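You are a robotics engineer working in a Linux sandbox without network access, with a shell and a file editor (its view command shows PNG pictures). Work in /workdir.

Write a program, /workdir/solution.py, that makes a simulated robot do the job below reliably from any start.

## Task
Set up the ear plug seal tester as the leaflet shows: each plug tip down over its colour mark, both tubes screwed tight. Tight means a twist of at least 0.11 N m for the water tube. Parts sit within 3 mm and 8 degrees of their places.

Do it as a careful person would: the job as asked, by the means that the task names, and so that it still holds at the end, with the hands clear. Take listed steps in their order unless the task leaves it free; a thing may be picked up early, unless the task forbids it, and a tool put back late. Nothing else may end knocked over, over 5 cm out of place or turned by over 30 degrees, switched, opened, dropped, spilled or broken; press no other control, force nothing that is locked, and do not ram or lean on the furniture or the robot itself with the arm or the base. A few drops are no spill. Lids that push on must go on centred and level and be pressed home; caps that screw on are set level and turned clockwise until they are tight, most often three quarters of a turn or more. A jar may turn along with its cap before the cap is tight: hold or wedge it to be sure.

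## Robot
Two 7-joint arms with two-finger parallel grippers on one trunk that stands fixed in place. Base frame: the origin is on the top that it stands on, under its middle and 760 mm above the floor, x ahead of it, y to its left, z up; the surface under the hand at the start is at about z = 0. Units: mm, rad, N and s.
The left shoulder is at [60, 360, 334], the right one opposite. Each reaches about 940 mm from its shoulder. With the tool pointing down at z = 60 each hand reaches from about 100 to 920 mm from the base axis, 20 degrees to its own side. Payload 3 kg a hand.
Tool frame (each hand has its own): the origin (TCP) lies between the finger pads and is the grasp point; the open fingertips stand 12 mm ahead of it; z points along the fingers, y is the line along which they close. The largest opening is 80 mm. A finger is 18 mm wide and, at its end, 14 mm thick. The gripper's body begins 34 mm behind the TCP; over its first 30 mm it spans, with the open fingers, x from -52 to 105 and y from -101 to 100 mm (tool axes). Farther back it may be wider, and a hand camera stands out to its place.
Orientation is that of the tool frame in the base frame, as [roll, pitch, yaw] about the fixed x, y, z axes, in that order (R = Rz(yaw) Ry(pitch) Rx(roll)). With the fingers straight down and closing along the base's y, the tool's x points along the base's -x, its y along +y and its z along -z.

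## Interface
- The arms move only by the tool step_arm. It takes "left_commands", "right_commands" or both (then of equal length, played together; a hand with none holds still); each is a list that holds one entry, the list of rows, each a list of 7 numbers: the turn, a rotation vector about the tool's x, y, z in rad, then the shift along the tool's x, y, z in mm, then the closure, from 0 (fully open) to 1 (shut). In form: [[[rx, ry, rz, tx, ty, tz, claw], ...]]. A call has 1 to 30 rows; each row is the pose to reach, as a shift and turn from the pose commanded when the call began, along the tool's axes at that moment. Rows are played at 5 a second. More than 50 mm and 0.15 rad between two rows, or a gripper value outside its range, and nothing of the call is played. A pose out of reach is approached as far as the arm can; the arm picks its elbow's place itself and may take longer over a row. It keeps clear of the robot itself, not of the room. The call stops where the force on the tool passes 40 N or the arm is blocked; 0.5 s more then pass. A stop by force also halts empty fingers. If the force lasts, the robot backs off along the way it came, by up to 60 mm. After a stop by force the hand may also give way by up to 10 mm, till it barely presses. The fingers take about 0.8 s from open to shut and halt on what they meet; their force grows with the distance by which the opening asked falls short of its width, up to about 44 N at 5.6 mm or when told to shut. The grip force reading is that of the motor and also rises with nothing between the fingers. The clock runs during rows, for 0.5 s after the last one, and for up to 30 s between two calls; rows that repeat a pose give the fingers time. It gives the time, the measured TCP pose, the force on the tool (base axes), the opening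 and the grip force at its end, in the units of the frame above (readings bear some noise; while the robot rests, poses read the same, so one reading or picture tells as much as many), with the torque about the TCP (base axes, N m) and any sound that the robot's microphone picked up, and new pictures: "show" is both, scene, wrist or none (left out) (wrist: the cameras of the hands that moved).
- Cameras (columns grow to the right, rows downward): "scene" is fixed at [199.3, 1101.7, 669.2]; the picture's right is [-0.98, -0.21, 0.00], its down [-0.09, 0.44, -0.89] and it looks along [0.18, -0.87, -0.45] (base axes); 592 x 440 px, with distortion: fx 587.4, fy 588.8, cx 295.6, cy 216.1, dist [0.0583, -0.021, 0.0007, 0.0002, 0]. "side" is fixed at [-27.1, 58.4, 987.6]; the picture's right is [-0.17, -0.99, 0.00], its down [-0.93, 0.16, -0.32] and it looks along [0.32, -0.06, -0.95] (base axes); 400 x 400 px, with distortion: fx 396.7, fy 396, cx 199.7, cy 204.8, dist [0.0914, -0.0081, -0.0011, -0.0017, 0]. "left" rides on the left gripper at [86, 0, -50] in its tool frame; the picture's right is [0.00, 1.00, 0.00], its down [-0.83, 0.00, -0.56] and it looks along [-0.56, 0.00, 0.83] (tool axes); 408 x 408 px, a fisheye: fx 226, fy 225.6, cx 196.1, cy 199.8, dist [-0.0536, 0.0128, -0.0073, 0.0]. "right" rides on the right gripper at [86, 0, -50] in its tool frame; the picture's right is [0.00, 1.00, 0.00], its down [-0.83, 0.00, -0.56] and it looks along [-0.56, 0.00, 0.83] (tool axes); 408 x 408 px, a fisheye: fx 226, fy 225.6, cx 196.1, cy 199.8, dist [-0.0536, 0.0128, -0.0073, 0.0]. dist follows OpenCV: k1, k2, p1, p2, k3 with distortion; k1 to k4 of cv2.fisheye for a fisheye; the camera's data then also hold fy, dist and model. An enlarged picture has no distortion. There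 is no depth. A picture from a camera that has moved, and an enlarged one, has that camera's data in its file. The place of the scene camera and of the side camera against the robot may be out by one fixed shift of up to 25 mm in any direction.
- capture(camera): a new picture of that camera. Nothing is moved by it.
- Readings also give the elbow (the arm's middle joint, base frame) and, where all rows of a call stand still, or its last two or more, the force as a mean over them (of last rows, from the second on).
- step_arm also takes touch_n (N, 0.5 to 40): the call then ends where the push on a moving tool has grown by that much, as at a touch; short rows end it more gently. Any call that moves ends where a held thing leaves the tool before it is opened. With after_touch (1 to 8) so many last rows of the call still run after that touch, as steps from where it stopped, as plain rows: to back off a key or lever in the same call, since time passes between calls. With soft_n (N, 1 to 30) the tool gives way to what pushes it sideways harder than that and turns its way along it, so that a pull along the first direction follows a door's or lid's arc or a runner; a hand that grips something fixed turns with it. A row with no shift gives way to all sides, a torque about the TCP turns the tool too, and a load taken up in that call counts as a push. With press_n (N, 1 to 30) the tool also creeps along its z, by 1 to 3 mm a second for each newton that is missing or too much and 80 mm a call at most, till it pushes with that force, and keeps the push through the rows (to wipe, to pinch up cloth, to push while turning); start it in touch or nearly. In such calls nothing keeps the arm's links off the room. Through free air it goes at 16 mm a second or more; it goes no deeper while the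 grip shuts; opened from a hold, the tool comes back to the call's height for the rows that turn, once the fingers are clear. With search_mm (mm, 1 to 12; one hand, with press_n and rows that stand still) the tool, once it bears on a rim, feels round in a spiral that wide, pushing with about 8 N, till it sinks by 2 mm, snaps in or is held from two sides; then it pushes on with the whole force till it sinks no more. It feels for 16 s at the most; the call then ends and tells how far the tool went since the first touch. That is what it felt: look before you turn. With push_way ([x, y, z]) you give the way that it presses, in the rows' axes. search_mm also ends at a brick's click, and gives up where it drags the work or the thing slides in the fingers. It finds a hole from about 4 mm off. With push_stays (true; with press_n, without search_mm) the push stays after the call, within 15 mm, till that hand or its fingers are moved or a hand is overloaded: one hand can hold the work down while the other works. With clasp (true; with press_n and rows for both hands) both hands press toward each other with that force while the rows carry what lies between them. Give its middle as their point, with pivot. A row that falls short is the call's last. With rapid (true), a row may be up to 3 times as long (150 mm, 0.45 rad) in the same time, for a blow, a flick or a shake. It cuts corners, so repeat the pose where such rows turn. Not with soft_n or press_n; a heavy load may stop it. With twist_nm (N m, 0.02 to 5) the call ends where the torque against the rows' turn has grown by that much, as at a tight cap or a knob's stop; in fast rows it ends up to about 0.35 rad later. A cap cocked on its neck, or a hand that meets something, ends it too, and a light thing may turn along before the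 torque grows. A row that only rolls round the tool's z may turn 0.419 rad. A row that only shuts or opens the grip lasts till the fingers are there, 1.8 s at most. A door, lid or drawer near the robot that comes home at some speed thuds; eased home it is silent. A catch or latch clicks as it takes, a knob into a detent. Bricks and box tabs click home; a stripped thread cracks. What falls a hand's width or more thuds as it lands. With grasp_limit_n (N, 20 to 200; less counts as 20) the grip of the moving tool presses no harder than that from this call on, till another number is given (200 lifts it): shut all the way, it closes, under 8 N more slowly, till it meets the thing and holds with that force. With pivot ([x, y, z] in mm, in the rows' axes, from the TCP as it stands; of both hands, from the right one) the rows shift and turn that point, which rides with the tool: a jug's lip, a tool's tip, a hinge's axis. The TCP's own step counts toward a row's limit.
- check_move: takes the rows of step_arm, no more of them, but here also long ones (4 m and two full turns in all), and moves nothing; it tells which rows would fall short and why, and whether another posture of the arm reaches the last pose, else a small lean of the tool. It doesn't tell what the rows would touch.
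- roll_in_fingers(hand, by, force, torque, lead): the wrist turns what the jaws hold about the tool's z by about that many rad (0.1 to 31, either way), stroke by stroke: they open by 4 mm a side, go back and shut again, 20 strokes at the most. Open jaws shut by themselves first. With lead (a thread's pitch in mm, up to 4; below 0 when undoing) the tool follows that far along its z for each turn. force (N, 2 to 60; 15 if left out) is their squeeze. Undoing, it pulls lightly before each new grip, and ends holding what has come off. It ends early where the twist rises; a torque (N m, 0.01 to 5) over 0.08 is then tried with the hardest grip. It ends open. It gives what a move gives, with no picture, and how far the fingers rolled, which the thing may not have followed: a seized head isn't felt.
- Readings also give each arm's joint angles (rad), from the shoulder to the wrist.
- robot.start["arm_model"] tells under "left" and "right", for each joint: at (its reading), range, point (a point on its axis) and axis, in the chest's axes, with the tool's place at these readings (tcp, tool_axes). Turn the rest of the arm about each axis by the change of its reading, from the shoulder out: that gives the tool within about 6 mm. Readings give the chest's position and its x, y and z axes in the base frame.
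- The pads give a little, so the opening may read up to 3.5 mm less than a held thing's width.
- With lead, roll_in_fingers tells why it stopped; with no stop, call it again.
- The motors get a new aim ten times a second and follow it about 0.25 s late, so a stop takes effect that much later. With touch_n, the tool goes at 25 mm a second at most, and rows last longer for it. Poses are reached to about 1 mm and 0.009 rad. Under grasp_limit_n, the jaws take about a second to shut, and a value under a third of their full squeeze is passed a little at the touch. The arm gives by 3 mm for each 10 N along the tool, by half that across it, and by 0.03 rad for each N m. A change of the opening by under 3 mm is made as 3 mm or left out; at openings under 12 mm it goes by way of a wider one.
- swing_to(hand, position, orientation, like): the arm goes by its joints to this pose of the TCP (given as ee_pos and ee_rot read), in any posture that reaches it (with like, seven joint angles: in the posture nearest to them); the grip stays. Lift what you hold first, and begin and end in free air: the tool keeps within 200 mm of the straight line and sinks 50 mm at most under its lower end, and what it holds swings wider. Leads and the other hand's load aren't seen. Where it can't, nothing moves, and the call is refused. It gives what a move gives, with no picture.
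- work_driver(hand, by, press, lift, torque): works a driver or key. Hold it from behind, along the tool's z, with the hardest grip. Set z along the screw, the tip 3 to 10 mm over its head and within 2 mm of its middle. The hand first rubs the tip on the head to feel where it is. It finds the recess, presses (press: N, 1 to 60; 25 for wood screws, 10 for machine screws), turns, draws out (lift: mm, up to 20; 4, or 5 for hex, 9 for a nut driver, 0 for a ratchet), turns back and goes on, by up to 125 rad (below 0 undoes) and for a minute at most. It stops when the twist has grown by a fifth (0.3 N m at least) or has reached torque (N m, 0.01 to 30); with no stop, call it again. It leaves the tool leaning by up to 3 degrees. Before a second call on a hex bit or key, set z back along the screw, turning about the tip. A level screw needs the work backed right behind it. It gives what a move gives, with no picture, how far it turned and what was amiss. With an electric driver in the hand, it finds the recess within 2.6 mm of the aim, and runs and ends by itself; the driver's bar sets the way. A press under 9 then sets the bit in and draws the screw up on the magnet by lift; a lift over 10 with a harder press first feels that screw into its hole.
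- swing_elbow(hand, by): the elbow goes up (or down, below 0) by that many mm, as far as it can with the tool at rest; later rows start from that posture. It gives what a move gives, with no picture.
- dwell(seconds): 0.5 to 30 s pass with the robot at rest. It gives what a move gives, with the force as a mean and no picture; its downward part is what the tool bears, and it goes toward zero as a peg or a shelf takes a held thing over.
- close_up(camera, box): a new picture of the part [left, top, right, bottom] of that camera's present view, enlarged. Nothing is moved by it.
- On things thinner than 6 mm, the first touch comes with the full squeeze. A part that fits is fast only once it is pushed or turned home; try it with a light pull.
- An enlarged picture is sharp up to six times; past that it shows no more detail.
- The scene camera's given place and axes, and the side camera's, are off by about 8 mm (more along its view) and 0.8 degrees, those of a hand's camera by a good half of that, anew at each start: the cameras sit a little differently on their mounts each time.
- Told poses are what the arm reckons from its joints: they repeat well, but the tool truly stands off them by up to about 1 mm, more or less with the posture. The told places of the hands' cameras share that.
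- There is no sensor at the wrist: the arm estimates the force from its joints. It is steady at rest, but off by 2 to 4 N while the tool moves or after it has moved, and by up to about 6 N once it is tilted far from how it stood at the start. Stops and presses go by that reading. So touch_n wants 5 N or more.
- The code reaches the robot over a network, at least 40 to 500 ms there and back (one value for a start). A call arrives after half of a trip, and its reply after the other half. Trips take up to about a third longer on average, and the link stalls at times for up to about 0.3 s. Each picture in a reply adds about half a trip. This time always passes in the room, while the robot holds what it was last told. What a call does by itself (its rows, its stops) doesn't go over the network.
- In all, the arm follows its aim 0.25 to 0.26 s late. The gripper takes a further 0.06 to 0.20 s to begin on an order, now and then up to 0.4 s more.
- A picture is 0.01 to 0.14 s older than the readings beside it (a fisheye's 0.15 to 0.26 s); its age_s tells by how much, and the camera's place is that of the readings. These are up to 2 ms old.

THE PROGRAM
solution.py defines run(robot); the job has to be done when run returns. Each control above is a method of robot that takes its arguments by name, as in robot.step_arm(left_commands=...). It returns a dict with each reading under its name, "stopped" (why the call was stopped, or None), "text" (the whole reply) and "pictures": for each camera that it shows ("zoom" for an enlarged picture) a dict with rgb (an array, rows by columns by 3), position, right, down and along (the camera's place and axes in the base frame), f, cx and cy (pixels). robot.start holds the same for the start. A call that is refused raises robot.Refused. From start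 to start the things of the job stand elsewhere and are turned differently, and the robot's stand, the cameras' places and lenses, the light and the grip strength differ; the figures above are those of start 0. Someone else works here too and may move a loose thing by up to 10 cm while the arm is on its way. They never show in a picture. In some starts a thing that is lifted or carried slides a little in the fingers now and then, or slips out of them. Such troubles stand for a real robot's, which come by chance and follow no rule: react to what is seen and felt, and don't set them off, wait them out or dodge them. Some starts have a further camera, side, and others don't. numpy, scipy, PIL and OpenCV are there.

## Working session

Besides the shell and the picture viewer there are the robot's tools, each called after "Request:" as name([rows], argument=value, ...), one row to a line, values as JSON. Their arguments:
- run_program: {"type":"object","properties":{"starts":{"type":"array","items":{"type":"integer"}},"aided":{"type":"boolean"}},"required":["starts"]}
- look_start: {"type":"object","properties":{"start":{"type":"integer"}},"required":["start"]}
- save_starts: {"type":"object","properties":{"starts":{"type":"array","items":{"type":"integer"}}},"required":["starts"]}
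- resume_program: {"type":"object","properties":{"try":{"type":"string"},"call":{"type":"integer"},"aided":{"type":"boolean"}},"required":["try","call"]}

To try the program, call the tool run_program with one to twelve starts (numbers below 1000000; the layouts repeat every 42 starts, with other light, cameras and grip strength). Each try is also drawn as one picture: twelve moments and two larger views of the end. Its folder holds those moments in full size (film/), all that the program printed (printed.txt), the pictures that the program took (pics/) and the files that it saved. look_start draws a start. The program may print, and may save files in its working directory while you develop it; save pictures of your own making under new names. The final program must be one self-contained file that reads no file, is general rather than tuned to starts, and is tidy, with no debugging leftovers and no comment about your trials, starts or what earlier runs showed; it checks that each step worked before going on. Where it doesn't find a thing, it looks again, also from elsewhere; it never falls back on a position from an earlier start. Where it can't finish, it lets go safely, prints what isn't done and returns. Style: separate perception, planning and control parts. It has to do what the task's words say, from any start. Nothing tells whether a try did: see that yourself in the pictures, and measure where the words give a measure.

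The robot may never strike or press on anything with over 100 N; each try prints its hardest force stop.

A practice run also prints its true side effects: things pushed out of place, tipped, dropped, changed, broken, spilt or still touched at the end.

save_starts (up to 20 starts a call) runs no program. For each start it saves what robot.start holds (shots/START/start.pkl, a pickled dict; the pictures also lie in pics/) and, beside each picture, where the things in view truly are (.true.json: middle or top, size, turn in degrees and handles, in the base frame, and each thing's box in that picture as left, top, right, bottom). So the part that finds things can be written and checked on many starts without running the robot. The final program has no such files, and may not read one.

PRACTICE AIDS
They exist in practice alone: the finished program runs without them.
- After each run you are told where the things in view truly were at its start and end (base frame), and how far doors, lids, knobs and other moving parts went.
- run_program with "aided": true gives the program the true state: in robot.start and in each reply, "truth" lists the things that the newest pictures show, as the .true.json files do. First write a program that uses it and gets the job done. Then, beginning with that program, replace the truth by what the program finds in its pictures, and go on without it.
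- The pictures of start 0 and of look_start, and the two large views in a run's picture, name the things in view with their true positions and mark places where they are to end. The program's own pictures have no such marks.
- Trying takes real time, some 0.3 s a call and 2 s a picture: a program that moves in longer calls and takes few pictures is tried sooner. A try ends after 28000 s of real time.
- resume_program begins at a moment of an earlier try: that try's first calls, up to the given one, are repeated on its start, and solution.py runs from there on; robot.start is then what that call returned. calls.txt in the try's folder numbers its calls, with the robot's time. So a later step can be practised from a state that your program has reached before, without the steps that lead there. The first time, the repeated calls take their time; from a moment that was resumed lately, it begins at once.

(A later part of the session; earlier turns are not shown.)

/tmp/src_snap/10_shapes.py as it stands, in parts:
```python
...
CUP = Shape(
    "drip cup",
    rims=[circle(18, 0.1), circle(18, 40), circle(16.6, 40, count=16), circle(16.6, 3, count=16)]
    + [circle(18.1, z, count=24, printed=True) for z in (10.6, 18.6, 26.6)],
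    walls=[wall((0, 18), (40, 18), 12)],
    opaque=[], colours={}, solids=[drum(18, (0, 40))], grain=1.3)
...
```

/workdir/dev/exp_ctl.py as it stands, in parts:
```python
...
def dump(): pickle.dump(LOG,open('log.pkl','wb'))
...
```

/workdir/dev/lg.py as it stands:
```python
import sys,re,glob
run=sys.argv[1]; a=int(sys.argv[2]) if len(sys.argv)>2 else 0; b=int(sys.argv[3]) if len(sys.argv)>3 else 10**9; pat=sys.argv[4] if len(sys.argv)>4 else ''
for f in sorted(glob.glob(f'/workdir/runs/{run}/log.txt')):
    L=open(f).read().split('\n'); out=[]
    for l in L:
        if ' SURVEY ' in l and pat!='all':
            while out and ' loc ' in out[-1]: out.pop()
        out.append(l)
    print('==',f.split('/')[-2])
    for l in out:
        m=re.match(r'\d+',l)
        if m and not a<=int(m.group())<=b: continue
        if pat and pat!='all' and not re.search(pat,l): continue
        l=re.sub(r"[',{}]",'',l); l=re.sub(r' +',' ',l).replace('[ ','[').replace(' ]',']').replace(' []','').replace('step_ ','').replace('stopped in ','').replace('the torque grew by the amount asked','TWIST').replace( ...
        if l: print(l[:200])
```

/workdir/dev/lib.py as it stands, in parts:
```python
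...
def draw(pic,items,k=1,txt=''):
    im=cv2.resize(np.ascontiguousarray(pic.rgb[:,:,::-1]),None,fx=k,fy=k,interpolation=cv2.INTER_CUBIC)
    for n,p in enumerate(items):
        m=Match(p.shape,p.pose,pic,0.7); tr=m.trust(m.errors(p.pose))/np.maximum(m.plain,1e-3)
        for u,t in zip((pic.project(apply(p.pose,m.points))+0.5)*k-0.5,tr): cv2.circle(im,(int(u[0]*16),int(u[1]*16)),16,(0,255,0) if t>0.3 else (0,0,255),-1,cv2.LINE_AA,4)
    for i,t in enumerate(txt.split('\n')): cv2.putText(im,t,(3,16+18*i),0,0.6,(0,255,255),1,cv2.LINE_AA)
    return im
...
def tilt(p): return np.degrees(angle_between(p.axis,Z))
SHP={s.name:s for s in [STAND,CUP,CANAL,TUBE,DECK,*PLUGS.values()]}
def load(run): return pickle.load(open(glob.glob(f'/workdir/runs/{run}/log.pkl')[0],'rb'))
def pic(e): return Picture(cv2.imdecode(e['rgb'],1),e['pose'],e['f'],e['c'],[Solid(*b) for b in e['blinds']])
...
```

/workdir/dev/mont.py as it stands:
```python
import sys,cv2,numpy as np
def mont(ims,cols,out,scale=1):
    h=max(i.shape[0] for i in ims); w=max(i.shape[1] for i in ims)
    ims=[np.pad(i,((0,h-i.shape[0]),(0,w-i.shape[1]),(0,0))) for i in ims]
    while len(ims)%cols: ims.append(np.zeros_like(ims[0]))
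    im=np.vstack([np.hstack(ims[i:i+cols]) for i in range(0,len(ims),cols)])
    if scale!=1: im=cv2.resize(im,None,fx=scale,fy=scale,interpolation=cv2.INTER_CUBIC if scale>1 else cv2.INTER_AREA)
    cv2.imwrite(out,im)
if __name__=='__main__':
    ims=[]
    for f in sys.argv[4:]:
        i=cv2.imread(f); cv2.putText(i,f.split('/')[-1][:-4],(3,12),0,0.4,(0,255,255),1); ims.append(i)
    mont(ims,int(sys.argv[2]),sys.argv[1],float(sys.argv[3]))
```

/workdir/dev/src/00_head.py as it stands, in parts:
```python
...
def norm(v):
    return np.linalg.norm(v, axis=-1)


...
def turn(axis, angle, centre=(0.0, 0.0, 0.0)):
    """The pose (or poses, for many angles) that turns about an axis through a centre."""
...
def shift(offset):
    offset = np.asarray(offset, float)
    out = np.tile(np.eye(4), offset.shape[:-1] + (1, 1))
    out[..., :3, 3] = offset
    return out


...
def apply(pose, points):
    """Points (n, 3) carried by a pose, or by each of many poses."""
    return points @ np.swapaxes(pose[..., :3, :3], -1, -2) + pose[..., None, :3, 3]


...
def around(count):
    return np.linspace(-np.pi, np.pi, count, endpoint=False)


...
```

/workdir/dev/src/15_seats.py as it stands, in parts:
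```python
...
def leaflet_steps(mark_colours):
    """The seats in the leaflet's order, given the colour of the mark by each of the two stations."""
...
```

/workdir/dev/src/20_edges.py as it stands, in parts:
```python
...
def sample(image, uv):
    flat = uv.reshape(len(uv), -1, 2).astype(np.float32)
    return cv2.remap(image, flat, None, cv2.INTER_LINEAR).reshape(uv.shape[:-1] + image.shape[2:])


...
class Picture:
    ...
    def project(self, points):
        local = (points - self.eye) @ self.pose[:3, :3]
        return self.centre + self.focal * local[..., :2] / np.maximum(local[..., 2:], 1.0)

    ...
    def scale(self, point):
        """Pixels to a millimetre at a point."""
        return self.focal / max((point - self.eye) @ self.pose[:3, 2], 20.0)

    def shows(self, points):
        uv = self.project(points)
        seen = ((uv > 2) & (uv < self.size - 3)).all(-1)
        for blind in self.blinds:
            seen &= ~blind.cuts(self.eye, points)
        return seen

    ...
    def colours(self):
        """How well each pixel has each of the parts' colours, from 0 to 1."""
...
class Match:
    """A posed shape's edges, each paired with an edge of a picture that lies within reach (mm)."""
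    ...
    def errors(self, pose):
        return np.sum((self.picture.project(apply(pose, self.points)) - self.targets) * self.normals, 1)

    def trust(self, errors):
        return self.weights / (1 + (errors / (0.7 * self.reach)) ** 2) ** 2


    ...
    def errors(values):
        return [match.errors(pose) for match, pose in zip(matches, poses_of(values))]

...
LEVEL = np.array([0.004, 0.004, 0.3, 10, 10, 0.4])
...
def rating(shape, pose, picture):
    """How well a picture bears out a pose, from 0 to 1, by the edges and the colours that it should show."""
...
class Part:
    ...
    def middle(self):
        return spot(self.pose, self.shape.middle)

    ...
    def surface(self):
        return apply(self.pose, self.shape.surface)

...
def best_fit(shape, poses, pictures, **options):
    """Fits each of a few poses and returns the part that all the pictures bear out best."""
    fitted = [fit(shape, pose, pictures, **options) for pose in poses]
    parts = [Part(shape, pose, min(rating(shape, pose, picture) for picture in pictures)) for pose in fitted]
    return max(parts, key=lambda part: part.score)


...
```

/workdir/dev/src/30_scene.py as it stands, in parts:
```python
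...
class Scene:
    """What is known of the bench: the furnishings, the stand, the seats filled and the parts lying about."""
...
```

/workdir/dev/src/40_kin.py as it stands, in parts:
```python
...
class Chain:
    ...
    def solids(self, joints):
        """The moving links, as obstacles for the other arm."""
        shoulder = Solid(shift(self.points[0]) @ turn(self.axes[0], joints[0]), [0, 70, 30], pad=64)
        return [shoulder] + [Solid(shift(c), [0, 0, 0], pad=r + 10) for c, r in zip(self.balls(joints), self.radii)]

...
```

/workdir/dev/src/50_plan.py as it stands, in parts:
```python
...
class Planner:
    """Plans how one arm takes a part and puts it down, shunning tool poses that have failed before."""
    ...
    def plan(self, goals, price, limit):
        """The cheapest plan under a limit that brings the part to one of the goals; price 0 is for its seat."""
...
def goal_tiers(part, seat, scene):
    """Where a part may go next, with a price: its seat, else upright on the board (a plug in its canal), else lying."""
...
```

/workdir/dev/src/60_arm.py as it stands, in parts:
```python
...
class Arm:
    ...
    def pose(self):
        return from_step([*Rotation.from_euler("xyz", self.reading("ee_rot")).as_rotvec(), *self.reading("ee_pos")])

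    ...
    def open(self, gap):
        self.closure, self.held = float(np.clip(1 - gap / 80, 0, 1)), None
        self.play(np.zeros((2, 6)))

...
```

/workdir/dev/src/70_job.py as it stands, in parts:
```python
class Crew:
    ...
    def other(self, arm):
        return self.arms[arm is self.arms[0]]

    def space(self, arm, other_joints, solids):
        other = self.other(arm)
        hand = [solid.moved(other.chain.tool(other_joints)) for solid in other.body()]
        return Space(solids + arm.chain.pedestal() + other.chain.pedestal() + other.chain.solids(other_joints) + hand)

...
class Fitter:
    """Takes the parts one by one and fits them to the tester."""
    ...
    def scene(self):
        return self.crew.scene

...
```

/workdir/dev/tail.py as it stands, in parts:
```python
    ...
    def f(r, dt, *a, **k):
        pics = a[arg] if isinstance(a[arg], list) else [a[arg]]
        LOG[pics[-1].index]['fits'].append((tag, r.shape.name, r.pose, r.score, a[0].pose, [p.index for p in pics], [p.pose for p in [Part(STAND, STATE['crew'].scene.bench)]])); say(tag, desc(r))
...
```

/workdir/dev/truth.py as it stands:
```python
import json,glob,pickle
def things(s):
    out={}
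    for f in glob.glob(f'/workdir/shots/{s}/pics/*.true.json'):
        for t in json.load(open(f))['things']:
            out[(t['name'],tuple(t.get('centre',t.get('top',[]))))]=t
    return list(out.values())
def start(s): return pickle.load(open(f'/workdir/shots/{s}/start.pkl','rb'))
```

```bash
cd /workdir/dev && export OMP_NUM_THREADS=1; python lg.py '016*94*' 125 215 'tester|SETBACK' | cut -c1-140; grep -h "tester stand" ../runs/016*/log.txt | awk '{for(i=1;i<=NF;i++) if($i ~ /^r0\./) printf "%s ", $i}'; echo; grep -h "tester deck" ../runs/016*/log.txt | awk '{for(i=1;i<=NF;i++) if($i ~ /^r0\./) printf "%s ", $i}'; echo; python lg.py '016*84*' 655 9999 'SETBACK|SURVEY|tube' | cut -c1-140 | head; cat > /tmp/s.py <<'E'
from lib import *
A=load('016*96*');B=load('016*94*');C=load('016*84*')
bad=[i for i,e in enumerate(B) if any(f[0]=='tester' and f[3]<0.38 for f in e['fits'])]
print(bad)
items=[(A,207)]+[(B,i) for i in bad]+[(B,106),(C,246),(C,201),(C,248)]
mont([draw(pic(L[i]),[Part(SHP[f[1]],f[2]) for f in L[i]['fits']],1,f'{i} '+' '.join('%s %.2f'%(f[0],f[3]) for f in L[i]['fits'])) for L,i in items],4,'../tmp/a.png',1)
E
cp /tmp/s.py s.py; python s.py
```

```text
== 016_start94
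141 193 tester stand [297.6 -3. 47.] t0 r0.32 | err [3.6 -3. 0.] t0 #57 yaw -0.2
141 193 SETBACK the tester is not where it was
152 218 tester stand [297.3 0.1 47.] t0 r0.67 | err [3.3 0.1 0.] t0 #58 yaw -0.2
199 266 tester stand [296.9 -0. 47.] t0 r0.63 | err [2.9 -0. -0.] t0 #87 yaw -0.5
210 282 tester stand [297.7 -12.8 47.1] t0 r0.15 | err [3.7 -12.8 0.1] t0 #90 yaw -0.5
r0.68 r0.67 r0.66 r0.70 r0.71 r0.56 r0.59 r0.64 r0.07 r0.67 r0.73 r0.61 r0.51 r0.57 r0.70 r0.57 r0.64 r0.59 r0.44 r0.65 r0.74 r0.63 r0.64 r0.62 r0.56 r0.60 r0.68 r0.75 r0.31 r0.62 r0.51 r0.62 r0.69 r0.67 r0.62 r0.63 r0.59 r0.47 r0.70 r0.66 r0.67 r0.72 r0.66 r0.64 r0.53 r0.29 r0.68 r0.67 r0.65 r0.64 r0.55 r0.60 r0.32 r0.67 r0.63 r0.15 r0.66 r0.66 r0.65 r0.67 r0.66 r0.64 r0.55 r0.62 r0.25 r0.67 r0.69 r0.30 r0.64 r0.57 r0.66 r0.65 r0.59 r0.54 r0.63 r0.50 r0.26 
r0.47 r0.45 r0.43 r0.52 r0.50 r0.44 r0.52 r0.50 r0.50 r0.55 r0.53 r0.54 r0.57 r0.55 r0.58 r0.44 r0.44 r0.45 r0.13 r0.11 r0.13 r0.00 r0.13 r0.12 r0.08 r0.12 r0.08 r0.15 r0.14 r0.50 r0.48 r0.41 r0.58 r0.55 r0.52 r0.55 r0.52 r0.51 r0.49 r0.52 r0.49 r0.50 r0.51 r0.50 r0.42 r0.43 r0.49 r0.50 r0.43 r0.56 r0.49 r0.47 r0.59 r0.55 r0.52 r0.59 r0.57 r0.57 r0.58 r0.57 r0.60 r0.64 r0.44 r0.52 r0.55 r0.54 r0.56 r0.50 r0.62 r0.62 r0.68 r0.65 r0.57 r0.61 r0.63 r0.58 r0.52 r0.58 r0.52 r0.62 r0.58 r0.58 r0.59 r0.55 r0.56 r0.48 r0.53 r0.52 r0.48 r0.49 r0.30 r0.61 r0.59 r0.61 r0.52 r0.59 r0.60 r0.59 r0.60 r0.47 r0.54 r0.47 r0.53 r0.50 r0.49 r0.47 r0.59 r0.58 r0.46 r0.62 r0.52 r0.44 r0.38 r0.51 r0.50 r0.45 r0.53 r0.49 r0.49 r0.53 r0.48 r0.54 r0.60 r0.55 r0.45 r0.47 r0.45 r0.11 r0.20 r0.11 r0.29 r0.12 r0.30 r0.09 r0.17 r0.10 r0.18 r0.14 r0.10 r0.20 r0.10 r0.29 r0.10 r0.30 r0.13 r0.18 r0.13 r0.18 r0.12 r0.57 r0.55 r0.53 r0.57 r0.56 r0.45 r0.63 r0.61 r0.66 r0.64 r0.62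 
== 016_start84
655 850 loc tube [297.3 34. 119.1] t0 r0.17 | err [0.3 0. -0.9] t0 #270
655 850 SETBACK the tube is no longer where it was
659 854 seat tube [297.5 33.4 119.5] t0 r0.30 | err [0.5 -0.6 -0.5] t0 #272
777 947 SURVEY 2/2 cpu 11
777 947 PLAN left tube final lean -0 [0. 0. 61.] open 52 cost 0.4/0.6 cpu 0
783 963 loc tube [297.9 33.5 119.3] t0 r0.30 | err [0.9 -0.5 -0.7] t0 #364
785 966 loc tube [298. 33.6 119.7] t0 r0.29 | err [1. -0.4 -0.3] t0 #365
785 966 PLAN left tube final lean -0 [0. 0. 61.] open 52 cost -0.9/-1.7 cpu 0
839 1048 SETBACK the tube does not get tight
[57, 90]
```

View /workdir/tmp/a.png

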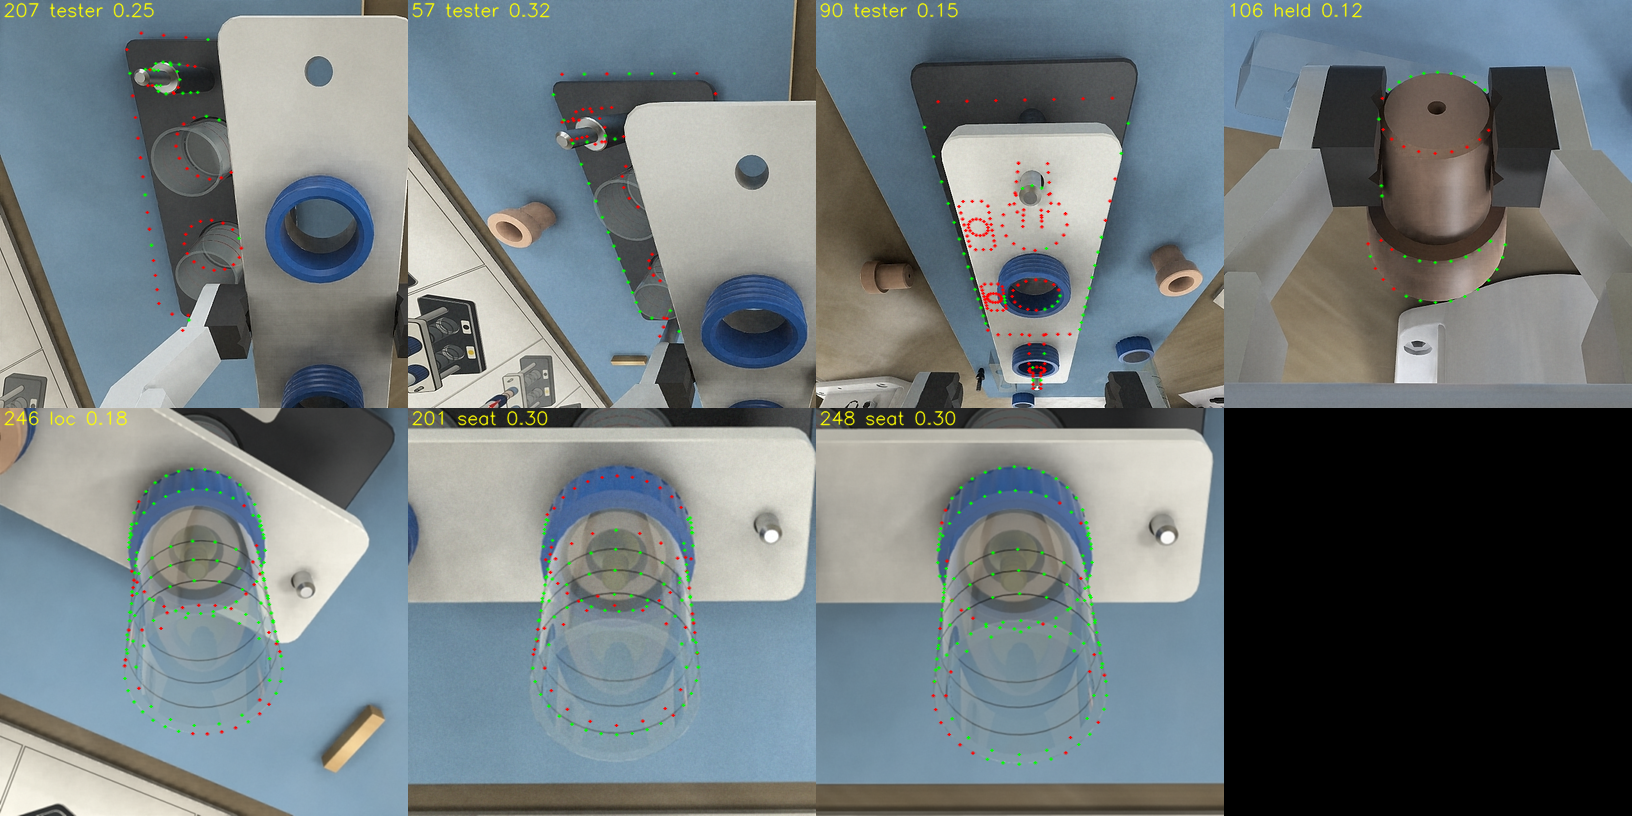

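```bash
cd /workdir/dev && export OMP_NUM_THREADS=1; cat > mkset.py <<'E'
from lib import *
TN = {'drip cup': 'drip cup', 'ear canal': 'model ear canal', 'yellow plug': 'test ear plug', 'black plug': 'test ear plug', 'deck': 'tester deck', 'water tube': 'water tube'}
D=[]
for f in sorted(glob.glob('/workdir/runs/0[1-9]*/log.pkl')):
    run=f.split('/')[-2]
    if int(run[:3])<14: continue
    try: L=pickle.load(open(f,'rb'))
    except Exception as e: print(run,e); continue
    for i,e in enumerate(L):
        for ft in e.get('fits',[]):
            if ft[1] not in TN or not e['truth']: continue
            p=Part(SHP[ft[1]],ft[2]); T=[t for t in e['truth'] if t['name']==TN[ft[1]]]
            err,dt=99,99
            if T:
                t=min(T,key=lambda t:norm(p.middle-t['centre'])); err=norm(p.middle-t['centre']); dt=abs(tilt(p)-t['tilt'])
            D.append(dict(run=run,i=i,tag=ft[0],name=ft[1],pose=ft[2],score=ft[3],err=err,dt=dt,e={k:e[k] for k in('rgb','pose','f','c','blinds','tool')},guess=ft[4],bench=ft[6][0] if len(ft)>6 and ft[6] else None))
pickle.dump(D,open('/workdir/tmp/set.pkl','wb')); print(len(D))
E
python mkset.py; cat > an1.py <<'E'
from lib import *
D=pickle.load(open('/workdir/tmp/set.pkl','rb'))
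R=collections.defaultdict(list)
for d in D:
    s=SHP[d['name']]; P=pic(d['e']); m=Match(s,d['pose'],P,0.7)
    ed=m.trust(m.errors(d['pose'])).sum()/max(m.plain.sum(),12); col=1
    for c,pts in s.colours.items():
        pts=apply(d['pose'],pts); pts=pts[P.shows(pts)]
        if len(pts): col=sample(P.colours()[c],P.project(pts)).mean()
    lab='T' if d['err']<3 and d['dt']<7 else 'F' if d['err']>12 else 'N'
    R[d['name'],d['tag'],lab].append((ed,col))
for k in sorted(R):
    a=np.array(R[k]); print(k,len(a),'edge',np.percentile(a[:,0],[0,5,50,95,100]),'col',np.percentile(a[:,1],[0,5,50,95,100]))
E
python an1.py
```

```text
1246
('black plug', 'held', 'T') 10 edge [0.48 0.49 0.53 0.59 0.59] col [0.97 0.98 1.   1.   1.  ]
('black plug', 'loc', 'F') 36 edge [0.1  0.17 0.28 0.45 0.58] col [0.48 0.55 0.83 1.   1.  ]
('black plug', 'loc', 'T') 56 edge [0.5  0.52 0.61 0.74 0.77] col [0.43 0.65 0.84 1.   1.  ]
('black plug', 'seat', 'T') 5 edge [0.65 0.65 0.69 0.72 0.73] col [0.55 0.57 0.88 0.98 0.99]
('deck', 'held', 'T') 21 edge [0.38 0.39 0.5  0.61 0.61] col [0.33 0.33 0.77 1.   1.  ]
('deck', 'loc', 'F') 2 edge [0.16 0.16 0.16 0.16 0.16] col [0.03 0.03 0.06 0.09 0.1 ]
('deck', 'loc', 'T') 60 edge [0.41 0.57 0.69 0.76 0.77] col [0.7  0.84 1.   1.   1.  ]
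('deck', 'seat', 'F') 4 edge [0.06 0.06 0.07 0.09 0.09] col [0.08 0.08 0.09 0.14 0.15]
('deck', 'seat', 'T') 10 edge [0.57 0.58 0.61 0.67 0.7 ] col [0.7  0.75 0.91 1.   1.  ]
('deck', 'tester', 'F') 34 edge [0.   0.08 0.13 0.3  0.3 ] col [0.08 0.12 0.59 0.91 1.  ]
('deck', 'tester', 'T') 149 edge [0.38 0.44 0.54 0.63 0.68] col [0.72 0.85 1.   1.   1.  ]
('drip cup', 'held', 'N') 1 edge [0.41 0.41 0.41 0.41 0.41] col [1. 1. 1. 1. 1.]
('drip cup', 'held', 'T') 41 edge [0.33 0.35 0.44 0.5  0.54] col [1. 1. 1. 1. 1.]
('drip cup', 'loc', 'F') 67 edge [0.1  0.18 0.32 0.42 0.64] col [1. 1. 1. 1. 1.]
('drip cup', 'loc', 'N') 13 edge [0.43 0.45 0.54 0.64 0.71] col [1. 1. 1. 1. 1.]
('drip cup', 'loc', 'T') 84 edge [0.32 0.42 0.53 0.67 0.73] col [1. 1. 1. 1. 1.]
('drip cup', 'seat', 'F') 10 edge [0.24 0.24 0.27 0.3  0.3 ] col [1. 1. 1. 1. 1.]
('drip cup', 'seat', 'N') 1 edge [0.54 0.54 0.54 0.54 0.54] col [1. 1. 1. 1. 1.]
('drip cup', 'seat', 'T') 19 edge [0.46 0.46 0.54 0.61 0.63] col [1. 1. 1. 1. 1.]
('ear canal', 'held', 'T') 52 edge [0.33 0.41 0.57 0.68 0.7 ] col [0.22 0.55 0.75 0.87 0.95]
('ear canal', 'loc', 'F') 25 edge [0.19 0.22 0.25 0.28 0.29] col [0.35 0.41 0.87 0.99 1.  ]
('ear canal', 'loc', 'N') 1 edge [0.84 0.84 0.84 0.84 0.84] col [1. 1. 1. 1. 1.]
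('ear canal', 'loc', 'T') 135 edge [0.39 0.59 0.71 0.81 0.84] col [0.41 0.62 0.91 1.   1.  ]
('ear canal', 'seat', 'F') 12 edge [0.47 0.47 0.55 0.67 0.68] col [0. 0. 0. 0. 0.]
('ear canal', 'seat', 'T') 17 edge [0.6  0.62 0.72 0.76 0.76] col [0.67 0.78 0.92 0.97 1.  ]
('water tube', 'held', 'T') 16 edge [0.28 0.4  0.53 0.59 0.59] col [0.45 0.46 0.62 0.63 0.63]
('water tube', 'loc', 'F') 17 edge [0.12 0.12 0.23 0.29 0.33] col [0. 0. 1. 1. 1.]
('water tube', 'loc', 'N') 3 edge [0.36 0.37 0.41 0.6  0.62] col [0.41 0.43 0.55 0.73 0.75]
('water tube', 'loc', 'T') 192 edge [0.31 0.47 0.56 0.63 0.7 ] col [0.27 0.44 0.61 1.   1.  ]
('water tube', 'seat', 'F') 1 edge [0.1 0.1 0.1 0.1 0.1] col [0.17 0.17 0.17 0.17 0.17]
('water tube', 'seat', 'N') 4 edge [0.41 0.41 0.42 0.42 0.43] col [0.42 0.42 0.45 0.56 0.58]
('water tube', 'seat', 'T') 17 edge [0.52 0.53 0.57 0.6  0.65] col [0.36 0.36 0.56 0.62 0.63]
('yellow plug', 'held', 'N') 2 edge [0.52 0.52 0.55 0.57 0.57] col [0.89 0.89 0.9  0.9  0.9 ]
('yellow plug', 'held', 'T') 12 edge [0.42 0.42 0.45 0.56 0.6 ] col [0.73 0.75 0.9  0.94 0.94]
('yellow plug', 'loc', 'F') 46 edge [0.   0.23 0.35 0.54 0.59] col [0.   0.13 0.92 1.   1.  ]
('yellow plug', 'loc', 'N') 2 edge [0.53 0.53 0.55 0.57 0.57] col [0.93 0.93 0.96 1.   1.  ]
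('yellow plug', 'loc', 'T') 54 edge [0.56 0.58 0.64 0.73 0.78] col [0.81 0.92 1.   1.   1.  ]
('yellow plug', 'seat', 'F') 10 edge [0.14 0.15 0.2  0.28 0.29] col [0. 0. 0. 0. 0.]
('yellow plug', 'seat', 'T') 5 edge [0.61 0.62 0.71 0.73 0.73] col [1. 1. 1. 1. 1.]
```

```bash
cd /workdir/dev && export OMP_NUM_THREADS=1; cat > an2.py <<'E'
from lib import *
D=pickle.load(open('/workdir/tmp/set.pkl','rb'))
sel=[]
for name,n in (('black plug',4),('yellow plug',8),('drip cup',12)):
    F=sorted([d for d in D if d['name']==name and d['err']>12 and d['tag']=='loc'],key=lambda d:-d['score']); out=[]
    for d in F:
        p=Part(SHP[name],d['pose'])
        if sum(norm(p.middle-Part(SHP[name],o['pose']).middle)<10 for o in out)<1: out.append(d)
    for d in out[:n]: p=Part(SHP[name],d['pose']); print(len(sel),d['run'],d['i'],name,p.middle.round(),'t%.0f'%tilt(p),'low %.1f'%p.surface()[:,2].min(),'%.2f'%d['score']); sel.append(d)
mont([draw(pic(d['e']),[Part(SHP[d['name']],d['pose'])],1,f"{k} {d['score']:.2f}") for k,d in enumerate(sel)],6,'../tmp/a.png',0.7)
E
python an2.py
```

```text
0 016_start84 56 black plug [414. 184.  24.] t0 low 9.0 0.52
1 016_start87 66 black plug [346. 318.  23.] t9 low 8.0 0.49
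2 016_start97 156 black plug [216. -31.  24.] t154 low 9.1 0.43
3 016_start97 235 black plug [217. -23.  37.] t157 low 22.3 0.43
4 016_start87 306 yellow plug [265.  35.  24.] t33 low 9.4 0.59
5 016_start97 124 yellow plug [217.  40.  37.] t23 low 21.9 0.41
6 016_start97 200 yellow plug [215.  36.  24.] t162 low 9.1 0.40
7 016_start87 377 yellow plug [262.  65.  91.] t15 low 75.8 0.36
8 016_start87 495 yellow plug [263.  -7.  92.] t22 low 76.6 0.36
9 016_start87 456 yellow plug [268.  34.  87.] t165 low 71.5 0.34
10 016_start84 55 yellow plug [267.  43.  37.] t166 low 21.8 0.34
11 016_start87 337 yellow plug [264.  31.  37.] t180 low 22.0 0.32
12 016_start96 159 drip cup [593. 473.  18.] t90 low -0.0 0.64
13 016_start96 23 drip cup [ 406. -147.   28.] t21 low 2.7 0.44
14 016_start96 140 drip cup [ 395. -165.   30.] t11 low 7.1 0.42
15 016_start87 44 drip cup [296. -35.  47.] t1 low 27.0 0.42
16 016_start96 138 drip cup [ 391. -151.   29.] t0 low 9.1 0.39
17 016_start84 23 drip cup [299. -52.  48.] t34 low 21.6 0.38
18 016_start96 25 drip cup [299.  12.  46.] t36 low 19.6 0.34
19 016_start85 58 drip cup [ 463. -127.   16.] t109 low -7.1 0.34
20 016_start97 79 drip cup [328. 296.  27.] t99 low 6.2 0.34
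21 015_start43 37 drip cup [375. 294.  29.] t106 low 6.9 0.33
22 016_start87 46 drip cup [304. -28.  41.] t159 low 15.8 0.33
23 016_start97 67 drip cup [249. -50.  45.] t31 low 19.0 0.33
```

View /workdir/tmp/a.png

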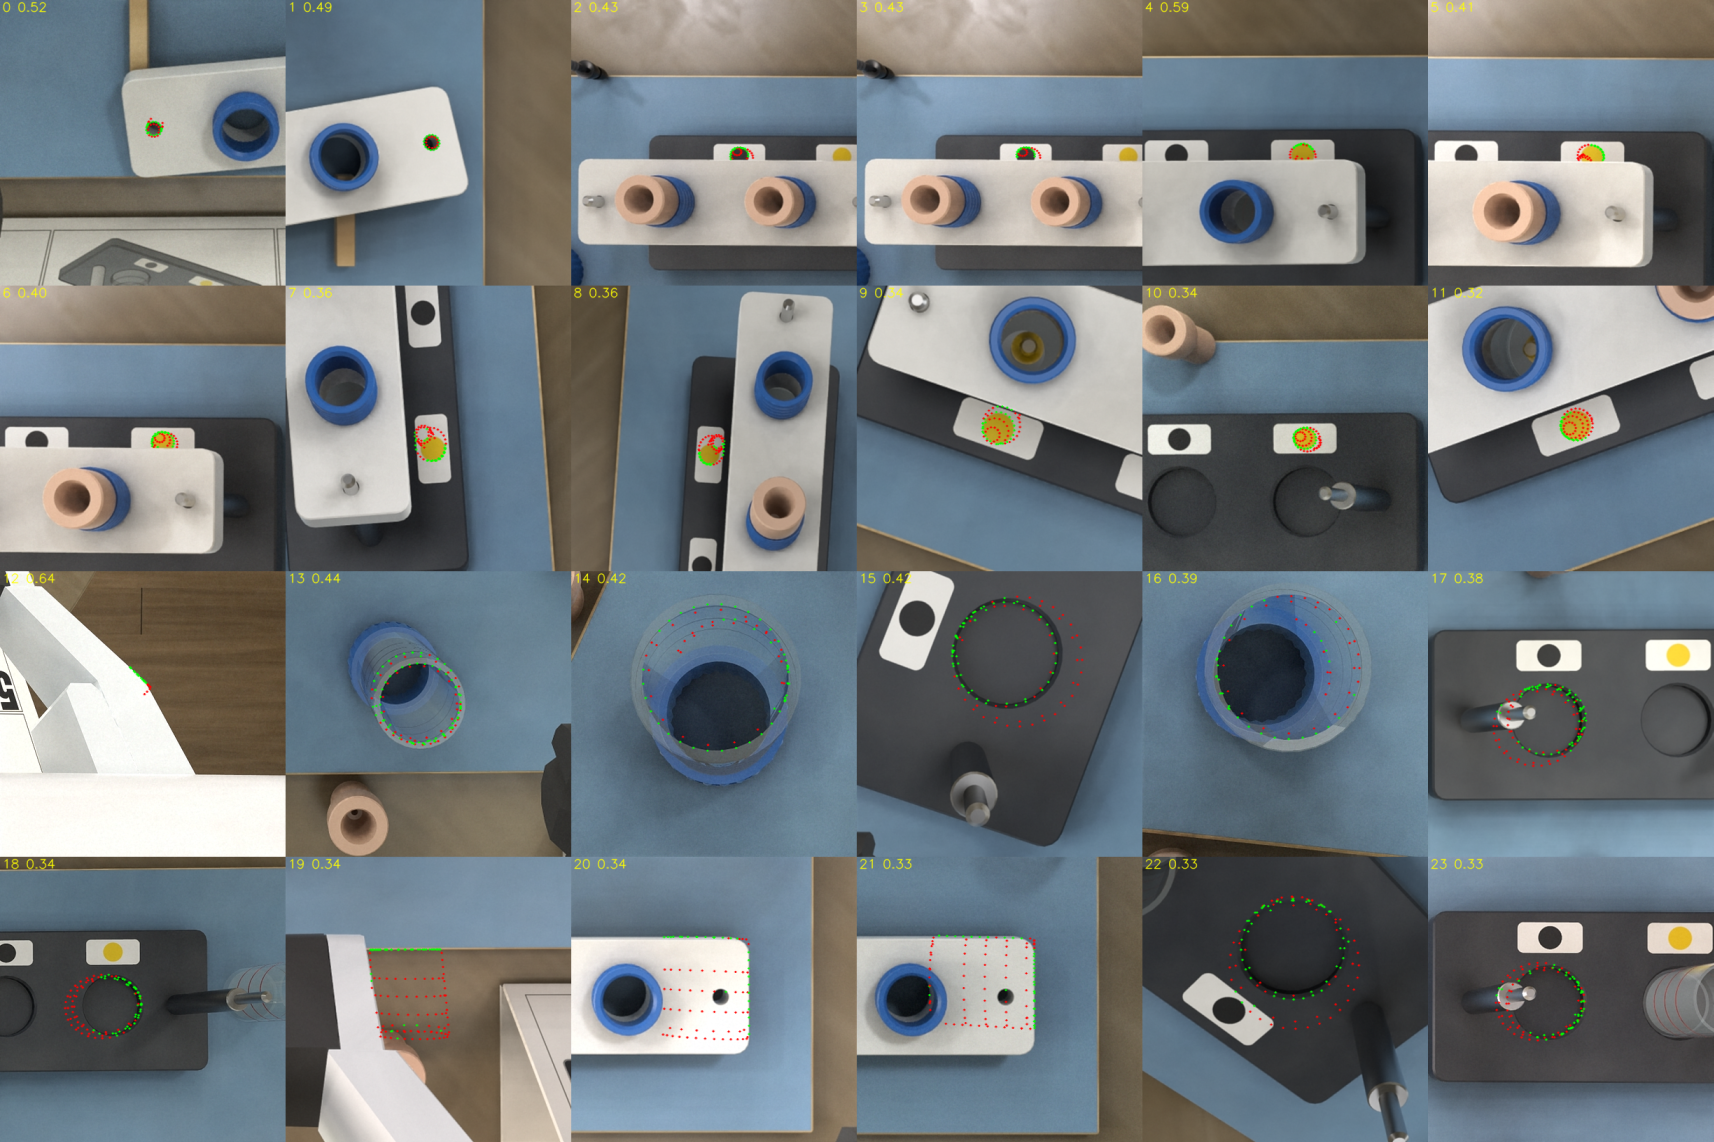

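```bash
cd /workdir/dev && export OMP_NUM_THREADS=1; cat t_plan.py; cat > t_head.py <<'E'
from lib import *
class R: start=pickle.load(open(sorted(glob.glob('/workdir/shots/*/start.pkl'))[0],'rb'))
F=Fitter(R); F.crew.scene=Scene(shift([297,0,9])); F.seats=leaflet_steps(('yellow','black'))
for k in (0,3,5,7):
    seat=F.seats[k]; F.scene.filled=F.seats[:k]; shape=seat.shape
    lying=turn(Y,np.radians(shape.lying_tilt))@shift(-shape.middle); lying=shift(-apply(lying,shape.surface)[:,2].min()*Z)@lying
    for pt in ([337,-215,9],[337,-165,9]):
        row=[];t0=time.time()
        for h in around(8):
            part=Part(shape,shift(pt)@turn(Z,h)@lying); c=[]
            for arm in F.crew.arms:
                pl=Planner(part,arm.chain,arm.rest,F.crew.space(arm,F.crew.other(arm).rest,F.scene.solids()),[])
                best=None
                for price,goals in list(goal_tiers(part,seat,F.scene))[:2]:
                    best=pl.plan(goals,price,best.cost if best else 25) or best
                c.append('%4.1f%s'%(best.cost,'*' if best.final else ' ') if best else ' --  ')
            row.append('/'.join(c))
        print(shape.name[:9].ljust(9),pt[1],' | '.join(row),'%.0fs'%(time.time()-t0),flush=True)
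E
timeout 570 python t_head.py
```

```text
from lib import *
from truth import *
from t_az import plan
from multiprocessing import Pool
SH={'drip cup':CUP,'model ear canal':CANAL,'test ear plug':PLUGS['yellow'],'tester deck':DECK,'water tube':TUBE}
def job(s):
    rng=np.random.default_rng(s); T=things(s); st=start(s); out=[]
    lf=[t for t in T if t['name']=='tester leaflet'][0]['centre']; c=[297-50*(lf[0]<535),50*(lf[1]>160),9.]; sc=Scene(shift(c))
    for t in T:
        if t['name'] in SH:
            sh=SH[t['name']]; tl=np.radians(t['tilt'])
            R=turn(Z,np.radians(t['yaw']+90))@turn(Y,tl) if sh is DECK else turn(Z,rng.normal(0,.12)+(np.sign(t['centre'][1]-c[1])*np.pi/2 if abs(t['centre'][1]-c[1])>345 else np.pi*(t['centre'][0]<c[0])))@turn(Y,tl)
            if sh is DECK and (R[0,2]>0)!=(t['centre'][0]>c[0]): R=turn(Z,np.pi)@R
            P=shift(t['centre']-spot(R,sh.middle))@R; S=apply(P,sh.surface); low=(S[:,2]-sc.level(S)).min()
            sc.loose.append(Part(sh,shift(max(0,-low)*Z)@P))
    ch={h:Chain(st['arm_model'][h],shift(st['chest position'])) for h in('left','right')}
    park={h:Router(ch[h],Space(MAST),[]).posture(shift([300,sg*390,580])@DOWN)[0] for h,sg in(('left',1),('right',-1))}
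    for seat in leaflet_steps(['yellow','yellow']):
        ps=[p for p in sc.loose if p.shape is seat.shape]
        if not ps: sc.filled.append(seat); continue
        p=max(ps,key=lambda p:p.middle[1]); sc.loose.remove(p); t0=time.time(); best=None
        best=plan(p,seat,sc,ch,park)
        dt=time.time()-t0
        if not best: out.append(f'{s} {p.shape.name} {p.middle.round()} tilt {tilt(p):.0f} NONE {dt:.0f}s')
        else:
            pl=best[0]; c0=pl.cost
            if c0>(4.5 if pl.final else 8.5) or dt>25: out.append(f'{s} {p.shape.name} {p.middle.round()} tilt {tilt(p):.0f} {best[1]} {best[2]} g{pl.grip.cost:.1f} p{pl.pick.cost:.1f} q{pl.place.cost:.1f} {dt:.0f}s')
        out.append((seat.shape.name,tilt(p)>50,dt)); sc.filled.append(seat)
    return out
if __name__=='__main__':
    D={}
    for o in Pool(2).imap(job,[int(a) for a in sys.argv[1:]] or range(42)):
        for l in o:
            if isinstance(l,str): print(l,flush=True)
            else: D.setdefault(l[:2],[]).append(l[2])
    print({k:round(float(np.mean(v)),1) for k,v in D.items()})
drip cup  -215  8.0 / --   |  8.6 /12.1  |  6.2 / 5.9  |  5.9 / 5.0  |  5.1 / 4.8  |  5.2 / 4.8  |  6.5 / 6.6  |  8.1 / 8.9  40s
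drip cup  -165  --  /16.1  |  8.0 /11.7  |  5.0 / 5.7  |  5.9 / 5.0  |  5.0 / 4.8  |  8.6 / 8.8  |  7.0 / 7.5  |  6.8 / 9.0  39s
ear canal -215  7.9 / --   |  7.4 /11.1  |  6.7 / 6.2  |  6.5 / 5.6  |  5.7 / 5.4  |  6.4 / 6.6  |  7.5 / 6.4  |  7.4 / 8.1  50s
ear canal -165  --  /15.6  |  7.4 /11.5  |  5.6 / 6.3  |  6.1 / 5.6  |  5.6 / 5.4  |  8.9 / 8.7  |  --  / --   |  --  / --   59s
yellow pl -215  7.6 /11.7  |  7.6 /11.4  |  7.6 / 7.7  |  7.7 / 7.0  |  7.1 / 6.9  |  7.6 / 7.6  |  7.7 / 7.3  |  7.5 / 8.5  28s
yellow pl -165 10.9 /11.6  |  7.6 /11.1  |  7.0 / 7.8  |  7.2 / 7.0  |  7.1 / 6.9  | 10.4 /10.1  |  --  / --   |  7.7 / 8.0  30s
water tub -215  9.3 /12.8  |  5.8 /12.3  |  6.3 / 5.7  |  6.2 / 5.0  |  5.1 / 4.9  |  7.2 / 7.4  |  6.6 / 5.2  | 12.0 / 6.7  25s
water tub -165  --  /17.0  |  6.3 /12.8  |  5.1 / 5.7  |  5.1 / 5.0  |  5.0 / 4.9  |  9.8 / 9.5  | 10.9 /11.1  |  --  / --   28s
```

```bash
cd /workdir/dev && export OMP_NUM_THREADS=1; cat > an3.py <<'E'
from lib import *
D=pickle.load(open('/workdir/tmp/set.pkl','rb'))
R=collections.defaultdict(list); cur=None
for d in D:
    if d['tag']!='loc' or d['e']['tool'][2,3]<290 or not(d['err']<4 and d['dt']<9): continue
    if cur!=d['run']: cur=d['run']; L=load(cur)
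    s=SHP[d['name']]; p=Part(s,d['pose'])
    T=[pic(e) for e in L[max(0,d['i']-30):d['i']] if not e['fits'] and np.abs(e['tool']-d['e']['tool']).max()<1]
    if not T: continue
    P=max(T,key=lambda P:np.minimum(uv:=P.project(p.middle),P.size-uv).min())
    R[s.name].append((rating(s,d['pose'],P),d['score'],P.scale(p.middle),pic(d['e']).scale(p.middle)))
for k in R: a=np.array(R[k]); print(k,len(a),'tile',np.percentile(a[:,0],[0,5,20,50,95]),'close',np.percentile(a[:,1],[0,5,20,50,95]),a[:,2:].mean(0))
E
python an3.py
```

```text
deck 16 tile [0.63 0.65 0.67 0.69 0.74] close [0.68 0.68 0.69 0.7  0.72] [1.65 1.91]
drip cup 14 tile [0.25 0.25 0.26 0.35 0.44] close [0.42 0.43 0.44 0.45 0.54] [1.69 3.5 ]
ear canal 29 tile [0.51 0.54 0.56 0.61 0.68] close [0.58 0.6  0.65 0.69 0.73] [1.66 2.92]
water tube 69 tile [0.22 0.28 0.38 0.46 0.55] close [0.31 0.41 0.51 0.55 0.62] [1.78 3.23]
yellow plug 18 tile [0.46 0.47 0.49 0.54 0.59] close [0.57 0.58 0.62 0.63 0.68] [1.64 3.3 ]
black plug 18 tile [0.33 0.36 0.47 0.52 0.6 ] close [0.52 0.53 0.57 0.59 0.69] [1.62 3.21]
```

```bash
cd /workdir/dev && export OMP_NUM_THREADS=1; cat > an4.py <<'E'
from lib import *
from truth import *
C=collections.defaultdict(list)
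for s in range(42):
    for t in things(s):
        if t['name'] in('drip cup','model ear canal','test ear plug','water tube','tester deck'): C[t['name']].append(int(round(t['tilt'])))
for k in C: print(k,sorted(collections.Counter(C[k]).items()))
print([(s,int(t['tilt'])) for s in range(42) for t in things(s) if t['name']=='drip cup' and t['tilt']>3])
D=pickle.load(open('/workdir/tmp/set.pkl','rb'))
R=collections.defaultdict(list)
for d in D:
    if d['name']!='drip cup' or d['err']>4: continue
    p=Part(CUP,d['pose']); P=pic(d['e']); flip=turn(X,np.pi,CUP.middle)
    if tilt(p)>150: p.pose=p.pose@flip
    a=best_fit(CUP,[p.pose],[P],doubt=LEVEL); b=best_fit(CUP,[p.pose@flip],[P],doubt=LEVEL); c=best_fit(CUP,[p.pose@flip@shift(z*Z) for z in(-2.8,0,2.8)],[P])
    R[d['tag'],d['e']['tool'][2,3]>290,tilt(p)>60].append((a.score,a.score-b.score,a.score-c.score))
for k in R: a=np.array(R[k]); print(k,len(a),np.percentile(a[:,1],[0,5,20,50,95]),np.percentile(a[:,2],[0,5,20,50,95]))
E
python an4.py
```

```text
tester deck [(0, 23), (3, 2), (5, 1), (7, 7), (10, 1), (11, 2), (12, 1), (14, 1), (15, 2), (16, 2)]
drip cup [(0, 58), (17, 3), (18, 5), (20, 1), (21, 3), (23, 1), (24, 1), (26, 1), (27, 2), (90, 9)]
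model ear canal [(0, 76), (84, 8)]
test ear plug [(0, 77), (79, 3), (80, 2), (83, 1), (85, 1)]
water tube [(0, 68), (92, 16)]
[(0, 21), (5, 21), (8, 27), (8, 18), (9, 24), (10, 18), (11, 20), (11, 90), (18, 18), (19, 18), (22, 17), (24, 23), (24, 90), (25, 26), (27, 17), (28, 90), (29, 21), (33, 90), (35, 90), (36, 90), (37, 90), (37, 90), (38, 18), (39, 17), (40, 27), (40, 90)]
('loc', np.True_, np.False_) 9 [-0.13 -0.07  0.02  0.06  0.08] [-0.09 -0.07 -0.01  0.05  0.07]
('loc', np.False_, np.False_) 81 [-0.03  0.02  0.05  0.07  0.16] [-0.06  0.    0.04  0.06  0.12]
('held', np.False_, np.False_) 42 [0.   0.05 0.06 0.09 0.18] [-0.04 -0.02  0.    0.04  0.11]
('seat', np.False_, np.False_) 20 [0.07 0.07 0.12 0.14 0.18] [0.01 0.02 0.04 0.06 0.12]
('loc', np.False_, np.True_) 1 [-0.01 -0.01 -0.01 -0.01 -0.01] [-0.05 -0.05 -0.05 -0.05 -0.05]
```

```bash
cd /workdir/dev && export OMP_NUM_THREADS=1; cat > an5.py <<'E'
from lib import *
D=pickle.load(open('/workdir/tmp/set.pkl','rb')); ims=[]; flip=turn(X,np.pi,CUP.middle)
for d in D:
    if d['name']!='drip cup' or d['err']>5 or d['tag']!='loc': continue
    p=Part(CUP,d['pose']); P=pic(d['e'])
    if tilt(p)>60:
        print(d['run'],d['i'],'%.0f'%tilt(p),d['err'].round(1),np.array([best_fit(CUP,[p.pose@f@shift(z*Z)],[P],doubt=LEVEL).score for f in (np.eye(4),flip) for z in (-2.8,0,2.8)]))
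        ims+= [draw(P,[],1,str(d['i'])),draw(P,[p],1)]
mont(ims[:12],4,'../tmp/a.png',1)
E
python an5.py
```

```text
016_start100 46 180 0.3 [0.37 0.53 0.36 0.43 0.56 0.38]
016_start100 69 105 2.0 [0.42 0.46 0.44 0.3  0.46 0.44]
016_start100 81 179 2.7 [0.4  0.55 0.48 0.35 0.56 0.41]
016_start100 82 180 0.9 [0.65 0.71 0.53 0.66 0.79 0.55]
016_start84 74 180 0.7 [0.31 0.5  0.43 0.43 0.61 0.41]
016_start96 160 180 1.3 [0.36 0.55 0.52 0.49 0.53 0.4 ]
016_start97 66 180 1.0 [0.38 0.55 0.46 0.45 0.43 0.43]
```

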